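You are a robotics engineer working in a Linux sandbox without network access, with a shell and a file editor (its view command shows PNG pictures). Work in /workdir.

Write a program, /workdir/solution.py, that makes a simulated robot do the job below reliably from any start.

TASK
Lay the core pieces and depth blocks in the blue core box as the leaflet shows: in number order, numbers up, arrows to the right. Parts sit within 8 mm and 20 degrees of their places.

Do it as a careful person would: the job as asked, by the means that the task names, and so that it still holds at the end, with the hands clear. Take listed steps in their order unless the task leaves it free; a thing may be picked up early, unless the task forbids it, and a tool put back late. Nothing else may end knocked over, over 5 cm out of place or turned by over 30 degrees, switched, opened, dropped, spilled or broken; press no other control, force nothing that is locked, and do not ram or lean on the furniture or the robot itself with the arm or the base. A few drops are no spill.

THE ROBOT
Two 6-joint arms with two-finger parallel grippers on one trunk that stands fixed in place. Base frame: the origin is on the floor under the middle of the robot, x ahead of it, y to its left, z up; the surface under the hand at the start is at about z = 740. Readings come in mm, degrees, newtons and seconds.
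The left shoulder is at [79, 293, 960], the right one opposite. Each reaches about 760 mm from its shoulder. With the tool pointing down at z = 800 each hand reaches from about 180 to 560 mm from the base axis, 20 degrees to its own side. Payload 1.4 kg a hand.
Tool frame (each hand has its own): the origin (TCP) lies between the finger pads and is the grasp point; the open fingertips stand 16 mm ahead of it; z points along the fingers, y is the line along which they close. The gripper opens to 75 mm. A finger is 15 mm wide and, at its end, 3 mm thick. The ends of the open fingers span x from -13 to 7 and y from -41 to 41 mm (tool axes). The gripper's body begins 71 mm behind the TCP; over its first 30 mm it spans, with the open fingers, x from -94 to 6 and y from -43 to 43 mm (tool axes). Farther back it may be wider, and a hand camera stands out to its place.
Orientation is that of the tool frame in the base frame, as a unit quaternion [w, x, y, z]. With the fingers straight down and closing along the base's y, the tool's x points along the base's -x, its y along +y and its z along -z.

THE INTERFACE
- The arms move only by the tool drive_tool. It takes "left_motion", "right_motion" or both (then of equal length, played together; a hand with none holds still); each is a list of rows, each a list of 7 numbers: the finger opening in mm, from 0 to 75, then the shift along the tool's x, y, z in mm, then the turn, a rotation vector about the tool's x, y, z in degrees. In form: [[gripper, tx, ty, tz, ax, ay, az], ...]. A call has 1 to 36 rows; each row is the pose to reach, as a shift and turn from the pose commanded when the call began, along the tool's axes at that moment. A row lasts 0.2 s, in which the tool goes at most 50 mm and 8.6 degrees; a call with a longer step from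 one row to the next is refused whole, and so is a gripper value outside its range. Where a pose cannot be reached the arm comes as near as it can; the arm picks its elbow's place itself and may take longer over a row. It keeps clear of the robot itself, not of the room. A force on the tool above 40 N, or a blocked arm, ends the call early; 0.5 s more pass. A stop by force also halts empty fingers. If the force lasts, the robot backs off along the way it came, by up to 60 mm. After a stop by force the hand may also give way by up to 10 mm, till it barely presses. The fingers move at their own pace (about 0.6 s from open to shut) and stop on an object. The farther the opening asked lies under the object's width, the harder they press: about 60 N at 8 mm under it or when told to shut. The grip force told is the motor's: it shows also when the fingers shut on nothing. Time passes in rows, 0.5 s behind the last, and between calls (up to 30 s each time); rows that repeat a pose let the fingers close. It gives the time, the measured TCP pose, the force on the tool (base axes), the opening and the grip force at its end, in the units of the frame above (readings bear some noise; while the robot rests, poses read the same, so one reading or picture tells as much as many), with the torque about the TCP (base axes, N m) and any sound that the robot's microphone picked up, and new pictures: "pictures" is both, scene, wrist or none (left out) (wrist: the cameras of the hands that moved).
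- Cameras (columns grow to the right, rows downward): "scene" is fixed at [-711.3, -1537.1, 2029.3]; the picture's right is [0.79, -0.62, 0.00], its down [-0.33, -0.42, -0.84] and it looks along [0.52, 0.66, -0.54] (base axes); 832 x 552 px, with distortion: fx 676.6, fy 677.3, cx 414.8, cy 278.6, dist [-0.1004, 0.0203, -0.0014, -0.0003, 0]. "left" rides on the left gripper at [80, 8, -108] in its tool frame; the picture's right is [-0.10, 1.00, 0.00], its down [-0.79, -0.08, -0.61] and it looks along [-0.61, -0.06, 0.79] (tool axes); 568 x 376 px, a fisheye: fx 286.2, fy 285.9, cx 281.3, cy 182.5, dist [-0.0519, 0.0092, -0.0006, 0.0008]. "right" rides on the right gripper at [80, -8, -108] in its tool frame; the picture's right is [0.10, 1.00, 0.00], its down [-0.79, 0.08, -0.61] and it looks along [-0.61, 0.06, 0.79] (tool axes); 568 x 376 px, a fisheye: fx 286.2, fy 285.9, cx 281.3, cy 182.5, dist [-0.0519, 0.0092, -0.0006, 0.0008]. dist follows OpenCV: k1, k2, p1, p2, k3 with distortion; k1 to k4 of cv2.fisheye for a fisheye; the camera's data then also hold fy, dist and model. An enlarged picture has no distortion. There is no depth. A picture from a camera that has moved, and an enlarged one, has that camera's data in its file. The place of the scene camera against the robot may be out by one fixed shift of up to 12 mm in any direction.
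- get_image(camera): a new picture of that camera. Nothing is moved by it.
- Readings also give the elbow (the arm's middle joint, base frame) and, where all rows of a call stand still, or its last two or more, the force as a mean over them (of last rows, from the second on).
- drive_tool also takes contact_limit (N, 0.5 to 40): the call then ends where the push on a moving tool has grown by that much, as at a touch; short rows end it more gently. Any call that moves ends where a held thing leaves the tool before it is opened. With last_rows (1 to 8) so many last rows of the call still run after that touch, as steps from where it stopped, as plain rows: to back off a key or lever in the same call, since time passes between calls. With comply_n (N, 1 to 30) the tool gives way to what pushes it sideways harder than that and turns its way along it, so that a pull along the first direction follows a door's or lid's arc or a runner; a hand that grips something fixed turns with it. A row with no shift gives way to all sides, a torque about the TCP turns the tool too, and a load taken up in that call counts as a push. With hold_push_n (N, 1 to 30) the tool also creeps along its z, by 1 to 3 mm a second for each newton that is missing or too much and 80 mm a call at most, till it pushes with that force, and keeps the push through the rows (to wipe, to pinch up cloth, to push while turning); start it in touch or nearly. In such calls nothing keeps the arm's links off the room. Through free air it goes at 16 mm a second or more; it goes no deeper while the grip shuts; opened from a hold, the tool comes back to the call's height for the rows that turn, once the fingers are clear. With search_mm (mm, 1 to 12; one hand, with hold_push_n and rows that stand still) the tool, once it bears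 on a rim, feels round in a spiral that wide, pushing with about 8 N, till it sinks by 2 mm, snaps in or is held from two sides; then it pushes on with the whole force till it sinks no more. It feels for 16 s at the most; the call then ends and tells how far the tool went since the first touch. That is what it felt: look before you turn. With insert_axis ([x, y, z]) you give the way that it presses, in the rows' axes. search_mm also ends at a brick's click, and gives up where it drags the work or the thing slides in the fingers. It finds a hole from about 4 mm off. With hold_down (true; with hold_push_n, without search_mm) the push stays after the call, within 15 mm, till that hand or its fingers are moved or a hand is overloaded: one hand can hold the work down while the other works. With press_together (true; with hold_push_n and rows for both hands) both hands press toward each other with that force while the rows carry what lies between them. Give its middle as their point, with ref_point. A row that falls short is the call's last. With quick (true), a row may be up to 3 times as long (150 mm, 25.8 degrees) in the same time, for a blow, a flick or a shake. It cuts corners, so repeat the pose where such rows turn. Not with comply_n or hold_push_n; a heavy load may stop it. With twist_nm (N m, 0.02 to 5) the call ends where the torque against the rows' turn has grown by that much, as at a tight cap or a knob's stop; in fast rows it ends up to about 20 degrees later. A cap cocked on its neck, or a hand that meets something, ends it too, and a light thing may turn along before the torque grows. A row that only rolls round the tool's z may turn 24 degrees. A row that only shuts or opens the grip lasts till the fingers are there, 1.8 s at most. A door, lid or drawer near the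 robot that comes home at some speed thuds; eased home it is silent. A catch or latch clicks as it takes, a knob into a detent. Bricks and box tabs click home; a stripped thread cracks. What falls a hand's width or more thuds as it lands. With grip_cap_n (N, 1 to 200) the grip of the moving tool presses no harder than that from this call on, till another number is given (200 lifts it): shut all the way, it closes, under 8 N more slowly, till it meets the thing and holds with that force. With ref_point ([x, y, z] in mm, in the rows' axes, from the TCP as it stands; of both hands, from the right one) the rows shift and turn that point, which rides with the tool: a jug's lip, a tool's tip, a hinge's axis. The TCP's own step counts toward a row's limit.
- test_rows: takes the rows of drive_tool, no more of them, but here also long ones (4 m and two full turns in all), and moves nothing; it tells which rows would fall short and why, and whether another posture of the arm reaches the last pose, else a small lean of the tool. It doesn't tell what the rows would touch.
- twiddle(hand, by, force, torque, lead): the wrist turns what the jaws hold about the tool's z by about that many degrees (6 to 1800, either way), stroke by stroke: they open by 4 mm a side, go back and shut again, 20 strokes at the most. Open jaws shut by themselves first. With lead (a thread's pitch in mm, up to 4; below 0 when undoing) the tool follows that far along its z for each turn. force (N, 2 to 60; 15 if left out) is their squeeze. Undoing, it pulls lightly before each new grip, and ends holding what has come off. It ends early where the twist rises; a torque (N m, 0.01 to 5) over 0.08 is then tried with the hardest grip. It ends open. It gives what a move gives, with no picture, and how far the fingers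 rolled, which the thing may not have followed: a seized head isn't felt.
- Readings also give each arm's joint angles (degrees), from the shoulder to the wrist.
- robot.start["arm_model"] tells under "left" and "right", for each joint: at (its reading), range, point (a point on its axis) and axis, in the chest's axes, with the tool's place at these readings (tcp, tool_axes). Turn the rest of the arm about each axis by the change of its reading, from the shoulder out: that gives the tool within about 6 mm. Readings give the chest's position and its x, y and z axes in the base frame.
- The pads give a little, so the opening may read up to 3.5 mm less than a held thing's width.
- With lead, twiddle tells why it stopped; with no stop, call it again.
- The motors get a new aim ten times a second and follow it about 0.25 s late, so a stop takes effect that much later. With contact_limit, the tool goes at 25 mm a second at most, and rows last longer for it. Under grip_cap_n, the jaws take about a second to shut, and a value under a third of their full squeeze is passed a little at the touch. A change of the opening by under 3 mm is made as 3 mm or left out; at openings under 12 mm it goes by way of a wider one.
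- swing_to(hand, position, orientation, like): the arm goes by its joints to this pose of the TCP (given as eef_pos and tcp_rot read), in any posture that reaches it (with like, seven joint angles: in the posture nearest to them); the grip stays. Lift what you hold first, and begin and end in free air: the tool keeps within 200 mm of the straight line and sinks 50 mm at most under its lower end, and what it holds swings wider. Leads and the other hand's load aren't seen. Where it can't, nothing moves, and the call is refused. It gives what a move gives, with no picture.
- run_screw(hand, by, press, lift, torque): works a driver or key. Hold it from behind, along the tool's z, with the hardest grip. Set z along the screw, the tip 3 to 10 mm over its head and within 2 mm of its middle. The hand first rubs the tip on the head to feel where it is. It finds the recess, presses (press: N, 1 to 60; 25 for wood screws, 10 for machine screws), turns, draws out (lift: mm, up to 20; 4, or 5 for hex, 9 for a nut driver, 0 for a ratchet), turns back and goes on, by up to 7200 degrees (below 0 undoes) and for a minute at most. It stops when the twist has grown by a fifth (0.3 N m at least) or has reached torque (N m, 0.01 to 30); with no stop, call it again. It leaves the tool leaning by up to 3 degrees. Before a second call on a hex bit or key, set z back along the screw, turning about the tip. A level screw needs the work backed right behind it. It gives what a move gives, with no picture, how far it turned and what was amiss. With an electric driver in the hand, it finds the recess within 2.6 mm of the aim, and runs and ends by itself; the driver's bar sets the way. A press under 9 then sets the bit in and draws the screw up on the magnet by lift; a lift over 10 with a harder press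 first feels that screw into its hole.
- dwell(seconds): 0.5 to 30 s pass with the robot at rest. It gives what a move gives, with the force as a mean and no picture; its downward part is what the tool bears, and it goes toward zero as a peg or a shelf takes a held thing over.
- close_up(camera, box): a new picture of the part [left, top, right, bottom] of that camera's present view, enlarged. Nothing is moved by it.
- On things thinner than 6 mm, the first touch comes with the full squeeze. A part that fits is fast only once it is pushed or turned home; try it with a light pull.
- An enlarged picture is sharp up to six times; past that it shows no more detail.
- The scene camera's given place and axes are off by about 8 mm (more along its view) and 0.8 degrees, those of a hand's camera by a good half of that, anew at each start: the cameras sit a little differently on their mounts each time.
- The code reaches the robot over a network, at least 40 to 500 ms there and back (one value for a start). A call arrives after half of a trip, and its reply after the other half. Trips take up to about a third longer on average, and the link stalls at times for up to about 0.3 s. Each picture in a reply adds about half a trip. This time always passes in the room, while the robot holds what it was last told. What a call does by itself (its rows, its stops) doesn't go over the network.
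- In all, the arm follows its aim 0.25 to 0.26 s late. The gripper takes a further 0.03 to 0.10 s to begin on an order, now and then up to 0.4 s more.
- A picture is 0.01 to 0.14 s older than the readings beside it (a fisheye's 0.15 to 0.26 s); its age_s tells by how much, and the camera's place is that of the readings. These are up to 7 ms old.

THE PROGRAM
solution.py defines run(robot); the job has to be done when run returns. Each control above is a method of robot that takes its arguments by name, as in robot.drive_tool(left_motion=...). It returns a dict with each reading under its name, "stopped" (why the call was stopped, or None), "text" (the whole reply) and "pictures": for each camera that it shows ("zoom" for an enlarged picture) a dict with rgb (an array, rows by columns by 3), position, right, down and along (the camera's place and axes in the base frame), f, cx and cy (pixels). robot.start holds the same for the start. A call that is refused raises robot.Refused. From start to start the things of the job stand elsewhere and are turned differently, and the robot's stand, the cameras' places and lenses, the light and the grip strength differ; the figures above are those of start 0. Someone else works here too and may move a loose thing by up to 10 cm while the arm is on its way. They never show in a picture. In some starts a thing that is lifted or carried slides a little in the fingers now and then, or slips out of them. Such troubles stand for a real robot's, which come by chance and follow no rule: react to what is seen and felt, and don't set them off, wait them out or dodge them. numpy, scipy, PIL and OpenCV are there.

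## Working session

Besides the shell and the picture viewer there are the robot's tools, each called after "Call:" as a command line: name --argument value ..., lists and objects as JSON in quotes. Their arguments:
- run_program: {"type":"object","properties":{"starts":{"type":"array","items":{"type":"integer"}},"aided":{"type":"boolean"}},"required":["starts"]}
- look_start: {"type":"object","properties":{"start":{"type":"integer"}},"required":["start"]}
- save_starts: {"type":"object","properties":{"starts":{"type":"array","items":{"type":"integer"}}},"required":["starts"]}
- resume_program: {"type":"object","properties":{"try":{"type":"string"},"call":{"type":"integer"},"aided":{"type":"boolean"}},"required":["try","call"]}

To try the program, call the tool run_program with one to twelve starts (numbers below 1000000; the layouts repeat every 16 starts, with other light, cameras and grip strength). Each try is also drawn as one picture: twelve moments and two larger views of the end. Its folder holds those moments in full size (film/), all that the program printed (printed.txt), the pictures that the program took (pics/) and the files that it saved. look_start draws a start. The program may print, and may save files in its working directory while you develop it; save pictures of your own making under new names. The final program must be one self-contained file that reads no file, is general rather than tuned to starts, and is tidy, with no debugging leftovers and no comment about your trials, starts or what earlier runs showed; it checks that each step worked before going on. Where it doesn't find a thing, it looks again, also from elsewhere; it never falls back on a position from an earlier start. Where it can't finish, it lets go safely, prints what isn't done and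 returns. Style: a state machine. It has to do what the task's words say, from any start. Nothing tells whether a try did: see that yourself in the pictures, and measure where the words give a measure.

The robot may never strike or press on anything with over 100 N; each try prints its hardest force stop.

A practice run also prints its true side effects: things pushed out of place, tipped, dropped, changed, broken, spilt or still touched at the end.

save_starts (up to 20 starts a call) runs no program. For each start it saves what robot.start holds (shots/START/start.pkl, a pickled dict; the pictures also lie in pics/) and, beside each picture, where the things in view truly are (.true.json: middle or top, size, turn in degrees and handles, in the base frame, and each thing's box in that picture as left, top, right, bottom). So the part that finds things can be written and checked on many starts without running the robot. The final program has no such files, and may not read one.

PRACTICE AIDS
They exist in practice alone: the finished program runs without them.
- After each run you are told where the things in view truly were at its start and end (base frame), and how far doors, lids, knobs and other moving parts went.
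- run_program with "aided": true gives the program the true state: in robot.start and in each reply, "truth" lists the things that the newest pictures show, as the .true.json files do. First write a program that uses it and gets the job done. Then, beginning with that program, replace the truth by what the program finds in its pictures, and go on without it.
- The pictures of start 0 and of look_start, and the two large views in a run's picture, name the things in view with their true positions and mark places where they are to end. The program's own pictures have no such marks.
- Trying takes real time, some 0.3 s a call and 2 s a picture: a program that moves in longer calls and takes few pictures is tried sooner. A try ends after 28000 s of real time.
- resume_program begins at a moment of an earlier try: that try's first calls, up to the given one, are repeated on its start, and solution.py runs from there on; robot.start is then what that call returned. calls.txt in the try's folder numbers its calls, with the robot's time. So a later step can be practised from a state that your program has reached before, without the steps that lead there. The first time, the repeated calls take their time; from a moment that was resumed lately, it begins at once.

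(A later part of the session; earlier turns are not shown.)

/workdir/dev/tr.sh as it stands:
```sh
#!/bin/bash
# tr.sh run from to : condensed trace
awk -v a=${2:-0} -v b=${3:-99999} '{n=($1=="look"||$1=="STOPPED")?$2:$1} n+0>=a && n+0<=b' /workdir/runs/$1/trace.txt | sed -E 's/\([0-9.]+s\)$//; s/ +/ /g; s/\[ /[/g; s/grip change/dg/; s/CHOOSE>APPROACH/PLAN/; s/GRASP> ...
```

```bash
cd /workdir; W=230 dev/tr.sh 011_start2 0 520 | head -170
```

```text
 look 11 left [0.69] [-0.2 0.1 -0.6] 1.6s 12.0:[402.9 365.4 765. ] y-90 r-4 p0; 6:[472.6 365.4 765. ] y-90 r2 p0; 7:[405. 481.6 765.1] y-90 r1 p-0; 9:[336.5 365.6 765.1] y90 r-1 p-0; 12.7:[472.9 481.3 765.1] y-92 r1 p-0; 12:[540.2
 look 14 left [0.86, 0.76] [-0. 0.3 -0.5] 0.8s 2:[541.1 480.5 765.1] y90 r1 p-0; 4:[337.3 481.3 765. ] y-90 r-1 p0
 look 24 right [0.93, 0.73] [0.4 -0.1 0.4] 1.2s 1:[467.6 -190.6 765. ] y-90 r0 p-0; 3:[331.6 -319.3 765.6] y85 r-1 p-0 LOOSE; 5:[534.6 -307.2 765. ] y90 r0 p0; 12.4:[399.6 -235.1 767.1] y-180 r0 p-0 LOOSE; 8:[466.9 -306.8 765. ] y
 look 26 right [0.93, 0.85] [0.8 0.1 0.1] 0.5s 11:[331.4 -190.2 765. ] y90 r-0 p0
26 SURVEY>CHOOSE 
26 PLAN 12.0:[402.6 365.3 765.1] y-91 r-2 p-0 | left cost 0.0 HOME -> [522. 250. 769.]  [-2. 0.] -> [0. -0.]
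33 GRASP gap 40.9 dg [0.7 0. -0.1 0.1 0.2 0. ] F [0.4, 0.4, 0.0] 
 look 35 left [0.89, 0.89] [-0.3 0.1 -0.7] 0.2s 6:[472.1 363.9 768.2] y-90 r-0 p0 LOOSE
35 CARRY gap 40.9 dg [-1.5 -0.1 0.6 -0.7 0.2 -0. ] berth [3.8 0. ] 
37 LOWER miss [-0.1 -0.8 0.1 0.1 -0.2 0.2] F [4.0, -0.9, 1.1] 
 look 40 left [0.91, 0.89] [-0.6 -1.4 -0.6] 0.2s 12.0:[523.1 245.4 769.6] y-86 r1 p1; 6:[472.1 363.7 765.1] y-91 r0 p-0
40 REL 12.0:[523.1 245.4 769.6] y-86 r1 p1 off [2. -0.1 0.3 0.6 -0.9 0.9] 
40 PLAN 1:[467.8 -191.7 765. ] y-90 r0 p0 | right cost 3.8 relay -> [402. -1. 769.]  [-0. 0.] -> [-0. -0.]
46 GRASP gap 41.5 dg [-0.3 -0. 0.4 -0.1 0.2 0. ] F [1.3, 0.1, 1.1] 
48 CARRY gap 41.5 dg [-0.6 0.1 -0.1 1.2 -0.7 -0.3] berth [0. 0.] 
50 LOWER miss [0.4 0.2 -0.4 0.2 -0. -0. ] F [-2.0, -2.1, -1.0] 
53 REL 1:[404. -1.4 769.2] y-87 r-0 p-0 off [0.5 2.1 -0.1 -0. 0. -0.1] 
53 PLAN 1:[404. -1.4 769.2] y-87 r-0 p-0 | left cost 0.5 HOME -> [526. 205. 769.]  [4. 0.] -> [4. 0.]
59 GRASP gap 41.5 dg [0.4 -0. 0.5 -0.2 -0. 0. ] F [0.9, -1.6, 0.6] 
61 CARRY gap 41.5 dg [-1.8 0.2 1. 1.6 -0.4 0. ] berth [8. 4.5] 
63 LOWER miss [-0.1 -0.7 0.9 0.2 -0.1 0.1] F [5.8, -3.9, 2.9] 
 look 66 left [0.92, 0.8] [-0.5 -1.3 -0.6] 0.6s 1:[525.9 197.3 769.5] y-87 r0 p0
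66 REL 1:[525.9 197.3 769.5] y-87 r0 p0 off [5.3 -0.5 0.2 0.5 -0.1 -0.2] 
66 PLAN 2:[540.4 479.3 765.1] y90 r1 p-0 | left cost 1.4 HOME -> [531. 129. 769.]  [-0. -0.] -> [-1. -0.]
73 GRASP gap 41.5 dg [0.6 -0. 0.1 -0. -0. -0. ] F [0.9, -0.6, -0.5] 
76 CARRY gap 41.5 dg [-2. 0.4 0.9 -0.6 -0.5 -0.2] berth [8. 6.5] 
78 LOWER miss [0.8 -0.3 1.1 -0.1 0.1 0.3] F [-2.9, 1.5, -2.4] 
81 REL 2:[530.6 119.8 769.6] y-86 r-1 p0 off [5.5 -0.9 0.3 -0.7 -0.1 0.4] 
81 PLAN 2:[530.6 119.8 769.6] y-86 r-1 p0 | left cost 0.7 HOME -> [531. 128. 769.]  [4. 0.] -> [5. 0.]
87 GRASP gap 41.7 dg [0.2 0. 0.4 0.1 0. -0. ] F [-3.2, 1.4, -0.5] 
89 CARRY gap 41.7 dg [0.5 0.3 1.1 -1. -0.5 -0. ] berth [8. 6.5] 
 STOPPED 90 touch row 6
94 CARRY gap 41.7 dg [-4. -0.7 -0.1 -3.7 25.9 -0.8] berth [8. 6.5] 
 STOPPED 95 touch row 6
97 CARRY gap 41.7 dg [-0. -0. 0. -0.1 -0. -0. ] berth [8. 6.5] 
 STOPPED 98 touch row 6
100 CARRY gap 41.7 dg [0. -0. -0.1 0. 0.1 0. ] berth [8. 6.5] 
 STOPPED 101 touch row 4
103 CARRY gap 41.7 dg [-0.3 -0. -0.3 0. 2.3 0.1] berth [8. 6.5] 
 STOPPED 104 touch row 6
106 CARRY gap 41.7 dg [0. 0. 0.1 -0. 0.4 -0.1] berth [8. 6.5] 
 STOPPED 107 touch row 5
109 CARRY gap 41.7 dg [0. -0. 0. -0. 0. -0.] berth [8. 6.5] 
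 STOPPED 110 touch row 5
112 CARRY gap 41.7 dg [-0. -0. 0. 0. -0.1 0. ] berth [8. 6.5] 
 STOPPED 113 touch row 5
115 CARRY gap 41.7 dg [-0. -0. -0. 0.1 0. 0. ] berth [8. 6.5] 
 STOPPED 116 touch row 5
118 CARRY gap 41.7 dg [0. -0. 0. -0. -0. 0.] berth [8. 6.5] 
 STOPPED 119 touch row 6
121 CARRY gap 41.7 dg [-0. 0. -0. 0. 0. -0.1] berth [8. 6.5] 
 STOPPED 122 touch row 6
124 CARRY gap 41.7 dg [-0. -0. 0. 0. -0. 0.1] berth [8. 6.5] 
 STOPPED 125 touch row 6
127 CARRY gap 41.7 dg [0.1 0. -0.1 -0. 0.2 -0.1] berth [8. 6.5] 
 STOPPED 128 touch row 5
 STOPPED 129 touch row 2
 STOPPED 130 touch row 2
130 LOWER miss [-1.6 1.7 14.6 0.8 -0.1 -0.3] F [-6.8, -0.6, 3.1] 
 look 133 left [0.87] [-1.7 -0.1 0.2] 0.2s 2:[529.6 123.9 769.1] y-87 r-0 p0
133 REL 2:[529.6 123.9 769.1] y-87 r-0 p0 off [1.6 -2.6 -0.2 -0.1 -0. -0.1] 
133 PLAN 1:[527.4 197. 769.4] y-87 r0 p-0 | left cost 0.5 HOME -> [528. 205. 769.]  [4. 0.] -> [4. 0.]
 look 136 left [0.91, 0.8] [-0.1 0.5 0.4] 0.4s 1:?
136 APPROACH>CHOOSE 
 look 139 left [0.85, 0.75] [-1.1 -0.2 -0. ] 0.5s 1:[531.7 201.2 769.5] y-87 r-24 p-2 LOOSE
139 SEARCH>CHOOSE 
139 PLAN 1:[531.7 201.2 769.5] y-87 r-24 p-2 LOOSE | left cost 7.0 relay -> [461. 207. 775.]  [4. 0.] -> [27. -1.]
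 look 141 left [0.93, 0.76] [-0.3 0.9 0.8] 0.3s 12.0:[526.4 244.3 772.7] y-87 r0 p-5 LOOSE
144 GRASP gap 41.7 dg [0.7 -0. 0.1 -0.1 -0.1 -0. ] F [-0.4, 0.7, 0.0] 
146 CARRY gap 41.7 dg [1.3 0. -0.9 -1.6 -0.2 -0.2] berth [0. 0.] 
148 LOWER miss [0.7 -0.4 0.5 0.1 0.2 0.2] F [-2.4, 1.2, -1.6] 
 look 151 left [0.91] [-0.6 0.6 0.4] 0.3s 12.0:[526. 245.7 769.3] y-88 r1 p-1; 1:[461.7 207.6 769.5] y-87 r-0 p-0
151 REL 1:[461.7 207.6 769.5] y-87 r-0 p-0 off [-0.7 1.1 -5.8 -0.2 0.1 -0.3] 
151 PLAN 1:[461.7 207.6 769.5] y-87 r-0 p-0 | left cost 0.5 HOME -> [529. 205. 769.]  [4. 0.] -> [4. 0.]
156 GRASP gap 41.5 dg [0.4 0. 0.4 0.2 0.1 -0. ] F [2.5, 0.2, 2.2] 
158 CARRY gap 41.5 dg [-0.2 0.1 0.4 -1.1 -0.5 -0.2] berth [4.8 2.8] 
161 LOWER miss [0.8 -0.3 0.6 -0.3 -0. 0.1] F [0.9, 0.1, 1.7] 
164 REL 1:[530. 201.8 769.5] y-87 r0 p-0 off [0.4 0.6 0.2 0.4 0.1 0.3] 
164 PLAN 3:[331.5 -319.4 765.5] y85 r-0 p-0 LOOSE | right cost 6.4 relay -> [403. 29. 769.]  [1. 8.] -> [-1. 8.]
170 GRASP gap 41.5 dg [0.3 0. -0.3 -0.2 0. -0. ] F [0.8, -0.2, 0.5] 
 STOPPED 171 stopped in row 6 (right hand): the held thing left the tool; the commanded pose is now the measured one
The core piece 3 slipped out of the hand.
172 CARRY>CHOOSE 
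 look 174 right [0.84, 0.88] [-0.2 0.5 0.2] 0.4s 3:[328.9 -318.5 764. ] y90 r-24 p-0
174 SEARCH>CHOOSE 
174 PLAN 3:[328.9 -318.5 764. ] y90 r-24 p-0 | right cost 8.9 relay -> [397. 144. 775.]  [-0. -8.] -> [22. 9.]
 look 177 right [0.87] [-0.1 0.5 0.2] 0.4s 5:[532.6 -307.8 765.8] y89 r3 p-1 LOOSE
181 GRASP gap 41.5 dg [0.1 0. 0.4 0.2 0. -0. ] F [-0.4, -0.1, -0.8] 
184 CARRY gap 41.5 dg [-0.5 -0.4 1.2 -2.1 -0.2 0.4] berth [0. 0.] 
186 LOWER miss [0. 0.6 0.6 0.1 0.2 0.3] F [-2.4, -1.9, -1.9] 
 look 189 right [0.89, 0.77] [-1.1 0.4 -0.3] 0.3s 3:[396.1 145.6 769.5] y-87 r-1 p0
189 REL 3:[396.1 145.6 769.5] y-87 r-1 p0 off [-1.7 -0.3 -5.8 -0.7 -0. -0. ] 
189 CHOOSE>CHOOSE 
189 PLAN 3:[396.1 145.6 769.5] y-87 r-1 p0 | left cost 2.5 HOME -> [538. 47. 769.]  [0. -8.] -> [1. -8.]
 look 194 left [0.94] [0.1 -0.3 0.8] 0.3s 2:[532.8 123.2 769.2] y-87 r-2 p0
196 GRASP gap 41.5 dg [1. 0. 0.5 -0. 0.2 0. ] F [0.1, 1.5, 1.0] 
198 CARRY gap 41.5 dg [-0.5 0.3 -2.3 -0.7 1.3 -0.2] berth [6.5 2.5] 
201 LOWER miss [0.4 -0.8 0.8 -0.6 -0. 0.2] F [4.5, -1.6, 0.4] 
204 REL 3:[536.4 43.3 769.2] y-86 r0 p0 off [0.7 -2.1 -0.1 0.2 -0.1 0.4] 
204 PLAN 4:[336.9 480.3 764.9] y-91 r-2 p-0 | left cost 8.4 relay -> [406. -24. 769.]  [0. 8.] -> [-2. -8.]
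212 GRASP gap 41.7 dg [-0. 0. 0.1 -0. 0.2 -0. ] F [-2.8, -1.2, -0.4] 
215 CARRY gap 41.7 dg [-0.3 0.4 -0.2 1.5 -0.1 -0.5] berth [0. 0.] 
218 LOWER miss [-0.5 -0.3 0.4 -0.2 -0. -0. ] F [-1.9, 1.6, -1.6] 
221 REL 4:[406.2 -25.4 769.5] y93 r-2 p0 off [-1.4 0.4 0.2 -1.8 -0. 0. ] 
221 PLAN 4:[406.2 -25.4 769.5] y93 r-2 p0 | right cost 2.8 HOME -> [543. -29. 769.]  [-4. -0.] -> [6. 0.]
230 GRASP gap 41.9 dg [0.2 -0. 1.2 -0. 0.2 0. ] F [-1.6, -2.7, -0.9] 
235 CARRY gap 41.9 dg [-0.7 0. 0.1 0.8 0.2 -0.1] berth [0. 0.] 
237 LOWER miss [-0.2 0.1 0.4 0.1 0.1 -0.1] F [0.5, 0.8, -1.2] 
240 REL 4:[469.5 -183.4 765. ] y-91 r-0 p0 off [-1.3 0.8 -0. -0.4 -0. -0.2] 
240 PLAN 4:[469.5 -183.4 765. ] y-91 r-0 p0 | right cost 2.0 HOME -> [544. -30. 769.]  [4. 8.] -> [4. 8.]
246 GRASP gap 41.7 dg [-0.3 -0. 0.6 0.3 0.2 0. ] F [-2.7, -0.4, 0.1] 
248 CARRY gap 41.7 dg [0.2 -0. 0.5 -0.1 -0.5 -0.1] berth [3.5 2.5] 
 STOPPED 249 touch row 5
 look 251 right [0.93, 0.85] [-0.4 -0.8 -0.7] 0.5s 3:[540.2 46.2 770.5] y-87 r-31 p-2 LOOSE
253 CARRY gap 41.5 dg [1.6 0.5 0.6 2.5 -8.7 0.3] berth [0. 0.] 
255 LOWER miss [-0.2 -0.7 0.3 -0.1 -0. 0.2] F [-2.8, -0.1, -0.9] 
258 REL 4:[470.2 -184.7 765. ] y-90 r-1 p-0 off [0.1 1. -0. -0.6 0. 0.3] 
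258 PLAN 3:[540.2 46.2 770.5] y-87 r-31 p-2 LOOSE | left cost 11.4 relay -> [466. 147. 775.]  [4. -8.] -> [22. -9.]
 look 263 left [0.89] [0. 0.4 0.3] 0.4s 3:[542.8 45. 770.5] y-87 r-22 p0 LOOSE
263 APPROACH>CHOOSE 
263 PLAN 3:[542.8 45. 770.5] y-87 r-22 p0 LOOSE | left cost 10.3 relay -> [466. 147. 775.]  [8. -7.] -> [29. -6.]
268 GRASP gap 41.9 dg [-0.7 0. 0.7 0.5 0.1 0. ] F [3.3, -1.1, 0.4] 
270 CARRY gap 41.9 dg [2.6 -0.2 -0.5 0.1 -0.2 -0.1] berth [0. 0.] 
272 LOWER miss [0.1 -0.1 1.2 0.2 -0. -0. ] F [-0.7, -0.6, -0.3] 
 look 275 left [0.91] [-0.2 0.3 -0.2] 0.3s 3:[468.2 147.6 771.5] y-87 r-22 p-0 LOOSE
275 REL 3:[468.2 147.6 771.5] y-87 r-22 p-0 LOOSE off [-0.5 2.3 -3.8 -22. 0.2 -0. ] 
275 PLAN 3:[468.2 147.6 771.5] y-87 r-22 p-0 LOOSE | left cost 4.7 HOME -> [540. 47. 769.]  [-11. -9.] -> [6. -8.]
282 GRASP gap 41.9 dg [1.2 0. -0.2 -0.3 0. -0. ] F [4.6, -0.3, 3.9] 
284 CARRY gap 41.9 dg [0.2 0.1 -1.5 -0.4 0.1 -0.2] berth [1.7 -0. ] 
289 LOWER miss [0.7 -1.2 0.8 -0.5 -0.1 -0.1] F [2.3, -0.9, 2.5] 
292 REL 3:[539.3 45.4 769.5] y-87 r-0 p0 off [-1.5 -0.6 0.2 -0.2 -0. -0. ] 
292 PLAN 4:[470.2 -184.7 765. ] y-90 r-1 p-0 | right cost 2.0 HOME -> [544. -29. 769.]  [4. 8.] -> [4. 8.]
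300 GRASP gap 41.9 dg [-0.1 0. 1. 0.1 0.1 -0. ] F [-2.7, -1.4, 0.3] 
304 CARRY gap 41.5 dg [1.4 0.4 -1. 2.9 0.2 0.7] berth [0. 0.] 
306 LOWER miss [0.3 -0.1 -0.4 0.3 0.2 -0.1] F [-4.0, 0.6, 0.2] 
309 REL 4:[470.4 -183.2 765. ] y-91 r-1 p0 off [-1.1 1.1 -0. -0.5 -0. -0.2] 
309 PLAN 4:[470.4 -183.2 765. ] y-91 r-1 p0 | right cost 2.0 HOME -> [544. -30. 769.]  [4. 8.] -> [4. 8.]
313 GRASP gap 41.7 dg [-1.2 0. 0.8 0. 0.1 0. ] F [-3.0, -1.4, 1.4] 
315 CARRY gap 41.7 dg [1.5 0. 0.6 -0. -0.4 0. ] berth [2.2 0. ] 
317 LOWER miss [0.3 0.2 2.2 0.1 -0.2 -0.4] F [-3.6, -2.6, -2.9] 
320 REL 4:[545.6 -29.2 769.8] y-90 r-5 p0 LOOSE off [-3.1 0.9 0.5 -5.3 0. -2.9] 
320 PLAN 5:[532.6 -307.8 765.8] y89 r3 p-1 LOOSE | right cost 3.0 relay -> [406. 6. 769.]  [-4. 0.] -> [1. -1.]
 look 322 right [0.89] [0.2 0.9 -0.3] 0.3s 5:[536.3 -307.5 765. ] y90 r-0 p-0
325 GRASP gap 41.5 dg [-0.5 0. 0.8 0.1 -0.1 0. ] F [3.8, -0.8, 1.8] 
 look 328 right [0.94, 0.71] [-0.1 -0.1 0.7] 0.3s 2:[526.8 119. 776.2] y-86 r-1 p-1 LOOSE
328 CARRY gap 41.5 dg [-0.1 -0.1 -0.2 -0.8 -0.1 -0.1] berth [-0. -0.] 
330 LOWER miss [0. -0.2 0.1 -0. -0.1 0.4] F [0.2, -1.2, -1.8] 
333 REL 5:[407.8 6.2 769.5] y-86 r-0 p-0 off [-0.5 1.3 0.2 -0. 0.1 0.2] 
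333 PLAN 5:[407.8 6.2 769.5] y-86 r-0 p-0 | left cost 0.0 HOME -> [463. 215. 769.]  [0. -0.] -> [0. -0.]
341 GRASP gap 41.5 dg [-0.8 -0. 0.6 -0.1 -0. -0. ] F [0.1, 0.2, 0.5] 
343 CARRY gap 41.5 dg [-1. 0.3 0.8 3.2 -0.2 0.1] berth [3.5 0. ] 
345 LOWER miss [0.5 0.4 2.2 0. -0. -0. ] F [0.3, -1.1, -3.1] 
348 REL 5:[462.9 212.7 769.4] y-87 r-2 p0 off [0.7 0.3 0.1 -2.1 -0.1 -0.2] 
348 PLAN 6:[472.7 362. 764.9] y-90 r-0 p-0 | left cost 0.0 HOME -> [467. 143. 769.]  [-0. -0.] -> [0. -0.]
352 GRASP gap 41.5 dg [0.1 -0. 0. -0.1 -0.1 0. ] F [0.9, 0.7, 1.5] 
354 CARRY gap 41.5 dg [-0. -0.3 -0.2 -1. -0.3 0.1] berth [6. 1.8] 
356 LOWER miss [-0.5 -0.1 0.2 -0.1 -0.1 0.3] F [0.5, -0.2, 1.4] 
359 REL 6:[466.6 139.4 769.4] y-87 r2 p0 off [1.1 -0.3 0.1 2.2 -0.1 -0.1] 
359 PLAN 12.4:[401.5 -234.5 766.1] y179 r-0 p0 LOOSE | right cost 2.9 relay -> [408. -10. 769.]  [0. 0.] -> [-0. 0.]
366 GRASP gap 40.9 dg [-0.1 -0. 0.5 0.1 -0.2 -0. ] F [2.9, -0.3, 1.0] 
368 CARRY gap 40.9 dg [-1.7 -0.5 -0.2 -0.2 0.1 0. ] berth [0. 0.] 
370 LOWER miss [-0.5 -0.4 0.3 -0.5 0.4 0.2] F [0.0, 0.4, 1.6] 
373 REL 12.4:[408.2 -10.4 769.6] y-86 r-1 p1 off [0.1 0.6 0.3 -0.9 -0.5 0.6] 
373 PLAN 12.4:[408.2 -10.4 769.6] y-86 r-1 p1 | left cost 0.2 HOME -> [469. 100. 769.]  [-0. -8.] -> [0. -7.]
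380 GRASP gap 41.2 dg [0.4 0. 1.5 -0.1 -0. 0. ] F [-2.5, 2.2, 0.6] 
 look 382 left [0.92] [-0.3 -0.2 0.2] 0.9s 2:[531.8 127.7 771. ] y-87 r-1 p0 LOOSE
382 CARRY gap 41.2 dg [-0.4 1.3 -0.4 2.6 0.8 -0.5] berth [6.3 2.5] 
384 LOWER miss [-0.5 -1. 0.2 0.2 -0.1 0. ] F [-0.3, -0.7, 2.5] 
387 REL 12.4:[469.7 95.1 769.6] y-86 r-1 p2 off [2.2 0.1 0.3 -0.6 -2.1 0.3] 
387 PLAN 7:[405.8 479.3 765. ] y-91 r0 p0 | left cost 1.5 HOME -> [473. 40. 769.]  [4. -0.] -> [4. 0.]
```

```bash
cd /workdir; W=200 dev/tr.sh 011_start2 388 2000 | grep -v -E 'GRASP gap|touch row' | head -120
```

```text
397 CARRY gap 41.7 dg [-0.5 0.1 0.9 1.2 -0.6 0.1] berth [6.8 3. ] 
399 LOWER miss [0.6 -0.2 0.6 0. -0.1 -0. ] F [4.3, -3.6, 1.0] 
402 REL 7:[473. 34.9 769.5] y-87 r2 p0 off [2.1 -0.1 0.2 1.7 -0.1 -0.1] 
402 PLAN 8:[468.4 -307.7 765. ] y-90 r-0 p-0 | right cost 0.5 HOME -> [478. -40. 769.]  [0. 8.] -> [-0. 8.]
 look 406 right [0.84] [-0.2 0.4 0.2] 0.4s 8:[466. -231.1 765. ] y-90 r1 p-0
406 APPROACH>CHOOSE 
406 PLAN 8:[466. -231.1 765. ] y-90 r1 p-0 | right cost 0.7 HOME -> [478. -40. 769.]  [0. 8.] -> [-1. 8.]
412 CARRY gap 41.5 dg [-2.2 0.2 0.9 1.5 -0.2 -0.2] berth [4.2 3.8] 
415 CARRY gap 41.5 dg [-0.7 -0. -0.2 -0.3 5. 0.1] berth [4.2 3.8] 
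418 CARRY gap 41.5 dg [-0.4 -0. -0.1 0. 2.5 0.1] berth [4.2 3.7] 
423 CARRY gap 41.5 dg [-0.2 0. -0.1 0.1 2.4 -0.2] berth [0. 0.] 
425 LOWER miss [0.4 -0.5 0.1 -0.2 -0.1 0.1] F [-0.6, -0.5, -1.6] 
 look 428 right [0.92, 0.92] [-0.2 0.6 -0.2] 0.3s 8:[471.9 -179.3 764.8] y-90 r-0 p-0
428 REL 8:[471.9 -179.3 764.8] y-90 r-0 p-0 off [1.7 2.4 -0.2 -0.4 0.1 -0.1] 
428 PLAN 8:[471.9 -179.3 764.8] y-90 r-0 p-0 | right cost 0.5 HOME -> [478. -40. 769.]  [0. 8.] -> [-0. 8.]
 look 430 right [0.94, 0.92] [-0.4 1.2 0.6] 0.5s 7:?
435 CARRY gap 41.5 dg [0.7 0. 0.6 0.3 -0.1 0.1] berth [0. 0.] 
438 CARRY gap 41.5 dg [-0.2 0. 0.1 -0.1 0.7 -0. ] berth [0. 0.] 
441 CARRY gap 41.5 dg [-0.2 0. -0.1 -0. 1.7 -0. ] berth [0. 0.] 
444 CARRY gap 41.5 dg [-0.4 -0.1 -0.3 -0.2 3.7 0.1] berth [0. 0.] 
449 CARRY gap 41.5 dg [-0.1 -0.1 -0.2 0.1 2.5 -0.1] berth [0. 0.] 
451 LOWER miss [0. -0.2 -0.2 -0.1 0. -0.1] F [-3.0, -1.5, -0.3] 
454 REL 8:[471.5 -178.1 764.9] y-91 r-0 p-0 off [0.4 1.8 -0.1 -0.4 0. -0.2] 
 look 458 left [0.9] [0.1 0.9 0.3] 0.5s 7:[473.4 34.7 769.4] y-87 r2 p-0
458 SEARCH>CHOOSE 
458 PLAN 8:[471.4 -178.1 764.9] y-91 r-0 p-0 | right cost 0.5 HOME -> [478. -40. 769.]  [0. 8.] -> [-0. 8.]
 look 462 right [0.93, 0.92] [0.2 -0.9 0.5] 0.4s 7:?
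469 CARRY gap 41.5 dg [-1.3 0.1 0.5 0.7 -0.4 -0.2] berth [0. 0.] 
472 CARRY gap 41.5 dg [-0.4 0. 0.1 -0.1 2.2 0. ] berth [-0. -0.] 
475 CARRY gap 41.5 dg [-0.2 -0. -0.2 -0.1 1.9 0.1] berth [0. 0.] 
478 CARRY gap 41.5 dg [-0.2 -0. -0.1 -0.1 1.5 0.1] berth [0. 0.] 
481 LOWER miss [-1. -0. 40.4 0.3 0.2 -0.2] F [-4.0, -2.5, 1.0] 
 look 484 right [0.92, 0.92] [-0.5 -0.5 0. ] 11.2s 7:[477.3 -30.8 798.1] y-88 r130 p-6 LOOSE; 8:?
484 REL 8:? 
 look 487 right [0.89, 0.82] [-0.3 1. -0.5] 1.6s 8:[472.2 61.3 769.8] y94 r-65 p-0
487 SEARCH>CHOOSE 
487 PLAN 8:[472.2 61.3 769.8] y94 r-65 p-0 | right cost 14.2 relay -> [469. -213. 771.]  [19. 9.] -> [31. -8.]
 look 490 right [0.94] [0.2 -0.2 0.7] 1.1s 7:[473.5 37.8 769.4] y-86 r-0 p0; 8:?
490 APPROACH>CHOOSE 
 look 495 left [0.93] [-0. 0.4 0.3] 9.1s 7:[473.8 39. 774.2] y-86 r1 p-2 LOOSE
 look 497 left [0.86, 0.69] [-0.3 0.6 -0.3] 6.6s 2:[532.6 126.2 770.4] y-86 r1 p-0 LOOSE; 12.4:[466.7 94.7 775.3] y-86 r-3 p0 LOOSE; 7:[473.5 37.5 769.5] y-86 r0 p0
 look 499 left [0.87] [-0.2 0.1 -0.1] 4.1s 12.4:[469.8 95.5 769.5] y-86 r-1 p-1; 7:[474. 37.3 774.2] y-86 r-0 p-0 LOOSE; 8:[692.1 89.1 795.7] y83 r-169 p2 LOOSE
499 SEARCH>CHOOSE 
499 CHOOSE>CHOOSE 
499 PLAN 10:[537.6 -192. 765. ] y-90 r-0 p0 | right cost 5.3 relay -> [408. -4. 769.]  [0. -0.] -> [-0. -0.]
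 look 512 right [0.9, 0.82] [0.2 0.2 0.4] 0.4s 2:[528.4 120.5 775.2] y-86 r-1 p-1 LOOSE; 7:[473.8 37.9 769.4] y-86 r-0 p0
512 CARRY gap 41.5 dg [1.6 -0.2 0.2 -0.5 0. -0.3] berth [0. 0.] 
514 LOWER miss [0.4 1. -0.2 -0.1 0.2 0.1] F [-3.1, -3.6, 0.3] 
 look 517 right [0.91, 0.81] [0.2 0.3 -0. ] 0.4s 2:[527. 117.3 777.1] y-86 r-1 p-1 LOOSE
517 REL 10:[409.3 -2.2 769.2] y93 r-0 p0 off [1.3 -1.6 -0.1 -0.1 -0. 0. ] 
517 PLAN 10:[409.3 -2.2 769.2] y93 r-0 p0 | left cost 3.0 relay -> [405. 347. 765.]  [0. -0.] -> [0. 0.]
527 CARRY gap 41.5 dg [-0.8 0.2 -0.8 0.9 0.1 0.3] berth [0. 0.] 
529 LOWER miss [0.3 -0.1 0.4 0. 0.3 -0. ] F [-1.0, -0.8, -0.9] 
532 REL 10:[405.1 345.8 765. ] y-90 r-1 p0 off [0.9 0.3 -0. -1.2 -0. 0.1] 
532 PLAN 4:[546.1 -27.4 771.8] y-86 r2 p-1 LOOSE | right cost 2.9 HOME -> [545. -29. 769.]  [7. 8.] -> [6. 8.]
 look 536 right [0.88, 0.85] [0. -0.2 0.1] 3.5s 8:?
 look 542 right [0.83, 0.8] [-1.1 0.9 -0.7] 3.6s 2:[536.7 121.2 769.3] y-86 r-1 p0
542 GRASP>CHOOSE gap 52.5 dg [-0. 0. 0. 0. -0. 0.] F [1.2, 1.3, -0.7] 
542 PLAN 9:[337.1 364.4 765.1] y90 r-1 p0 | left cost 0.0 HOME -> [395. 216. 769.]  [0. 0.] -> [1. 0.]
552 CARRY gap 41.5 dg [0.6 0.2 0.8 2.5 -0.5 0.3] berth [3.7 -0. ] 
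554 LOWER miss [-0. 0.4 0.7 0.1 0.1 -0. ] F [2.2, -2.4, 0.1] 
 look 557 left [0.94, 0.78] [0.2 -0.5 -0. ] 1.8s 2:[534.8 127.6 769. ] y-87 r3 p-0
557 REL 9:[394.5 214.1 769.5] y-87 r1 p0 off [0.4 -0.2 0.2 1. -0.1 -0.4] 
557 PLAN 10:[405.2 345.5 765.1] y-90 r-1 p0 | left cost 0.0 HOME -> [399. 149. 769.]  [0. -0.] -> [1. 0.]
 look 564 left [0.89] [-0. 0.2 0.3] 0.8s 2:[536.3 125. 767. ] y-89 r3 p3 LOOSE
564 CARRY gap 41.5 dg [0.1 -0.1 0.4 -1.4 -0.3 0.2] berth [6. 2.] 
566 LOWER miss [-1. 0.2 0.6 -0. 0.2 -0. ] F [2.7, -2.1, 1.2] 
569 REL 10:[397.3 144.6 769.3] y-87 r2 p-0 off [1.6 -1.5 -0. 2. -0. -0.5] 
569 PLAN 12.7:[473.6 482.1 764.8] y-90 r-0 p-0 | left cost 0.1 HOME -> [401. 105. 769.]  [-0. 0.] -> [0. -0.]
 look 577 left [0.92] [-0.2 -0.2 0.4] 0.7s 2:[534.8 128.2 769.3] y-87 r5 p-0
577 CARRY gap 40.9 dg [0.3 0.4 -0.1 0. -0.1 0. ] berth [6.2 2.5] 
580 LOWER miss [-0.1 0.6 -0.5 0.1 -0.1 0.3] F [-1.1, -0.6, 1.8] 
 look 583 left [0.93] [-0.4 -0.3 0.1] 5.3s 5:[463. 210.3 770.4] y-87 r-93 p-0
583 REL 12.7:[401.7 102.8 769.5] y-86 r1 p0 off [-0.6 0.4 0.2 0.6 -0.4 0. ] 
583 PLAN 5:[463. 210.3 770.4] y-87 r-93 p-0 | left cost 15.3 relay -> [473. 360. 771.]  [-8. -0.] -> [34. -0.]
 look 586 left [0.92, 0.77] [0.1 -0.7 -0.2] 0.4s 2:[535.5 127.9 769.3] y-87 r8 p0
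591 CARRY gap 41.9 dg [0.4 0.4 -0.1 0. 0.3 -0.7] berth [-0. -0.] 
593 LOWER miss [0.6 0.8 0.9 -0.1 0. 0.1] F [0.3, 0.2, -1.5] 
 look 596 left [0.77, 0.82] [-0.3 -0.1 -0.7] 3.0s 5:[473.9 363.7 764.1] y-90 r-46 p-0
596 REL 5:[473.9 363.7 764.1] y-90 r-46 p-0 off [-3.4 5.9 -3.9 2.1 -0.3 0.3] 
596 PLAN 5:[473.9 363.7 764.1] y-90 r-46 p-0 | left cost 8.0 relay -> [473. 360. 771.]  [-4. -0.] -> [29. -0.]
 look 598 left [0.78, 0.84] [-0.4 1.3 0. ] 0.4s 5:[473.8 361.9 765.7] y-90 r44 p0
598 APPROACH>CHOOSE 
598 PLAN 5:[473.8 361.9 765.7] y-90 r44 p0 | left cost 7.2 relay -> [473. 360. 771.]  [12. 0.] -> [30. -1.]
605 CARRY gap 41.9 dg [-0.8 0. -0.3 0.6 -0.1 0.1] berth [0. 0.] 
607 LOWER miss [-0.5 0.5 0.3 0.5 -0.1 -0.2] F [0.0, 0.2, -1.2] 
 look 610 left [0.9] [-0.4 0.5 -0.2] 1.6s 5:[476.2 360.7 765. ] y90 r20 p-0 LOOSE
610 REL 5:[476.2 360.7 765. ] y90 r20 p-0 LOOSE off [0.5 -3.2 -6. 19.9 0. -0. ] 
610 PLAN 5:[476.2 360.7 765. ] y90 r20 p-0 LOOSE | left cost 3.2 HOME -> [463. 215. 769.]  [-8. 0.] -> [-8. -1.]
 look 617 left [0.91, 0.72] [0.8 0.5 -0.4] 0.5s 12.0:[525.8 244.3 773.4] y-84 r-2 p-3 LOOSE
617 CARRY gap 41.9 dg [-0.6 0.5 -2.2 0.5 -1.5 -0.5] berth [2. 0.] 
620 LOWER miss [-0.2 -0.1 0.4 0. -0. 0.2] F [-2.3, -0.6, -0.6] 
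623 REL 5:[462.7 213. 769.4] y-86 r0 p-0 off [0.5 0.2 0.1 0.2 0. 0.1] 
623 PLAN 12.0:[525.5 244.4 773.9] y-84 r-2 p-3 LOOSE | left cost 0.0 HOME -> [528. 249. 769.]  [-2. -0.] -> [0. -3.]
 look 625 left [0.89, 0.8] [-1. -0.6 -0.1] 0.4s 12.0:[528.4 246.3 769.4] y-87 r1 p-1
631 CARRY gap 41.1 dg [-0.4 -0.4 0.5 -0.8 -2.3 -0.1] berth [1.5 0. ] 
633 LOWER miss [0. -0.6 0.6 -0.3 0.1 -0. ] F [-4.0, -0.5, 2.1] 
636 REL 12.0:[528.9 248.5 769.3] y-86 r0 p-0 off [-1.3 0.2 -0. 0.2 0.1 0.4] 
636 PLAN 11:[333.4 -190.4 765. ] y90 r-1 p-0 | right cost 1.0 HOME -> [405. 49. 769.]  [-0. -8.] -> [0. 8.]
 look 647 right [0.85] [-0.4 0.2 0. ] 0.8s 2:[527.7 120. 775.6] y-87 r-0 p1 LOOSE
647 CARRY gap 41.5 dg [1.8 -0.2 -0. -1. -0. 0.1] berth [5.5 1.8] 
649 LOWER miss [-0.1 0.5 0.1 0.1 0.2 0.5] F [3.0, 3.0, -0.5] 
 look 652 right [0.86] [0.2 -0.2 -0.1] 3.6s 2:[534.2 128.1 769.2] y-87 r2 p0
652 REL 11:[407.1 47.2 769.1] y-86 r-0 p-0 off [-1.4 2.4 -0.2 -0.2 0.1 0.4] 
652 PLAN 12:[541.5 362.8 764.9] y-90 r1 p-0 | left cost 0.4 HOME -> [409. -23. 769.]  [-0. -8.] -> [-0. -8.]
 look 661 left [0.74, 0.63] [-0.7 -0.4 0. ] 0.4s 4:[546.5 -26.6 771.4] y-85 r2 p-2 LOOSE
661 CARRY gap 41.5 dg [-0.7 -0. 0. -0.4 0.1 0.1] berth [2.8 0. ] 
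663 LOWER miss [0.8 -0.3 0.1 -0.1 -0.1 0.1] F [2.6, -2.5, 0.3] 
666 REL 12:[410. -23.5 769.3] y-86 r-1 p0 off [-2.7 0.9 0. -1.1 -0. 0.1] 
666 PLAN 4:[546.6 -26.8 771.4] y-86 r2 p-1 LOOSE | right cost 2.7 HOME -> [546. -29. 769.]  [7. 9.] -> [5. 7.]
678 CARRY gap 41.9 dg [2. 0.3 0.1 1.4 0.2 -0.2] berth [2. -0.] 
681 LOWER miss [0.5 0.1 -0.4 0.1 -0.1 -0.1] F [5.4, 1.6, -0.7] 
 look 684 right [0.88, 0.79] [-0.1 -0.2 -0.1] 3.2s 4:[545.9 -29.7 769.4] y-87 r-8 p0
684 REL 4:[545.9 -29.7 769.4] y-87 r-8 p0 off [-2.4 -0.1 0.1 -8.2 -0. -0.2] 
684 PLAN 12.9:[400.9 -306.4 765.2] y-91 r-0 p-0 | right cost 0.0 HOME -> [412. -65. 769.]  [-0. 0.] -> [0. -0.]
 look 692 right [0.88, 0.91] [0.3 -0.3 0.8] 0.5s 4:[543.6 -33.6 775.2] y-85 r-3 p-0 LOOSE
692 CARRY gap 40.9 dg [1.2 0. 1. -0. 0.2 0.1] berth [0.5 0. ] 
694 LOWER miss [-0.1 -0.5 0.6 -0.1 0.6 0.2] F [-0.6, 0.1, 1.1] 
 look 697 right [0.89, 0.9] [-0.1 0.4 0.1] 1.2s 4:[542. -36.2 778. ] y-87 r-2 p1 LOOSE; 8:[486.5 -34.5 766.8] y-104 r180 p2 LOOSE
697 REL 12.9:[412.2 -63.9 769.6] y-86 r-1 p-1 off [-3.4 0.2 0.3 -1. 0.7 0.1] 
```

```bash
cd /workdir/dev; python rp.py 011_start2 61 66 76 81 89 92
```

```text
61 [0.92, 0.8] 0.2s 12.0:[523.4 244.8 769.6] y-86 r1 p2; 1:[524.8 205.2 820.4] y-87 r1 p-0 LOOSE
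66 [0.92, 0.8] 0.6s 12.0:[523.6 245.5 769.6] y-85 r2 p1; 1:[525.9 197.3 769.5] y-87 r0 p0
76 [0.93] 0.1s 2:[531.8 127.3 823.9] y-87 r1 p-0 LOOSE
81 [0.93] 0.2s 12.0:[523.9 243.7 769.4] y-88 r1 p-0; 1:[526.5 197.4 769.4] y-87 r0 p-0; 2:[530.6 119.8 769.6] y-86 r-1 p0
89 [0.94] 0.2s 2:[527.7 127.5 822.6] y-87 r1 p0 LOOSE
92 [0.94] 0.5s 2:[528.4 131.  820.2] y-85 r5 p-26 LOOSE
```

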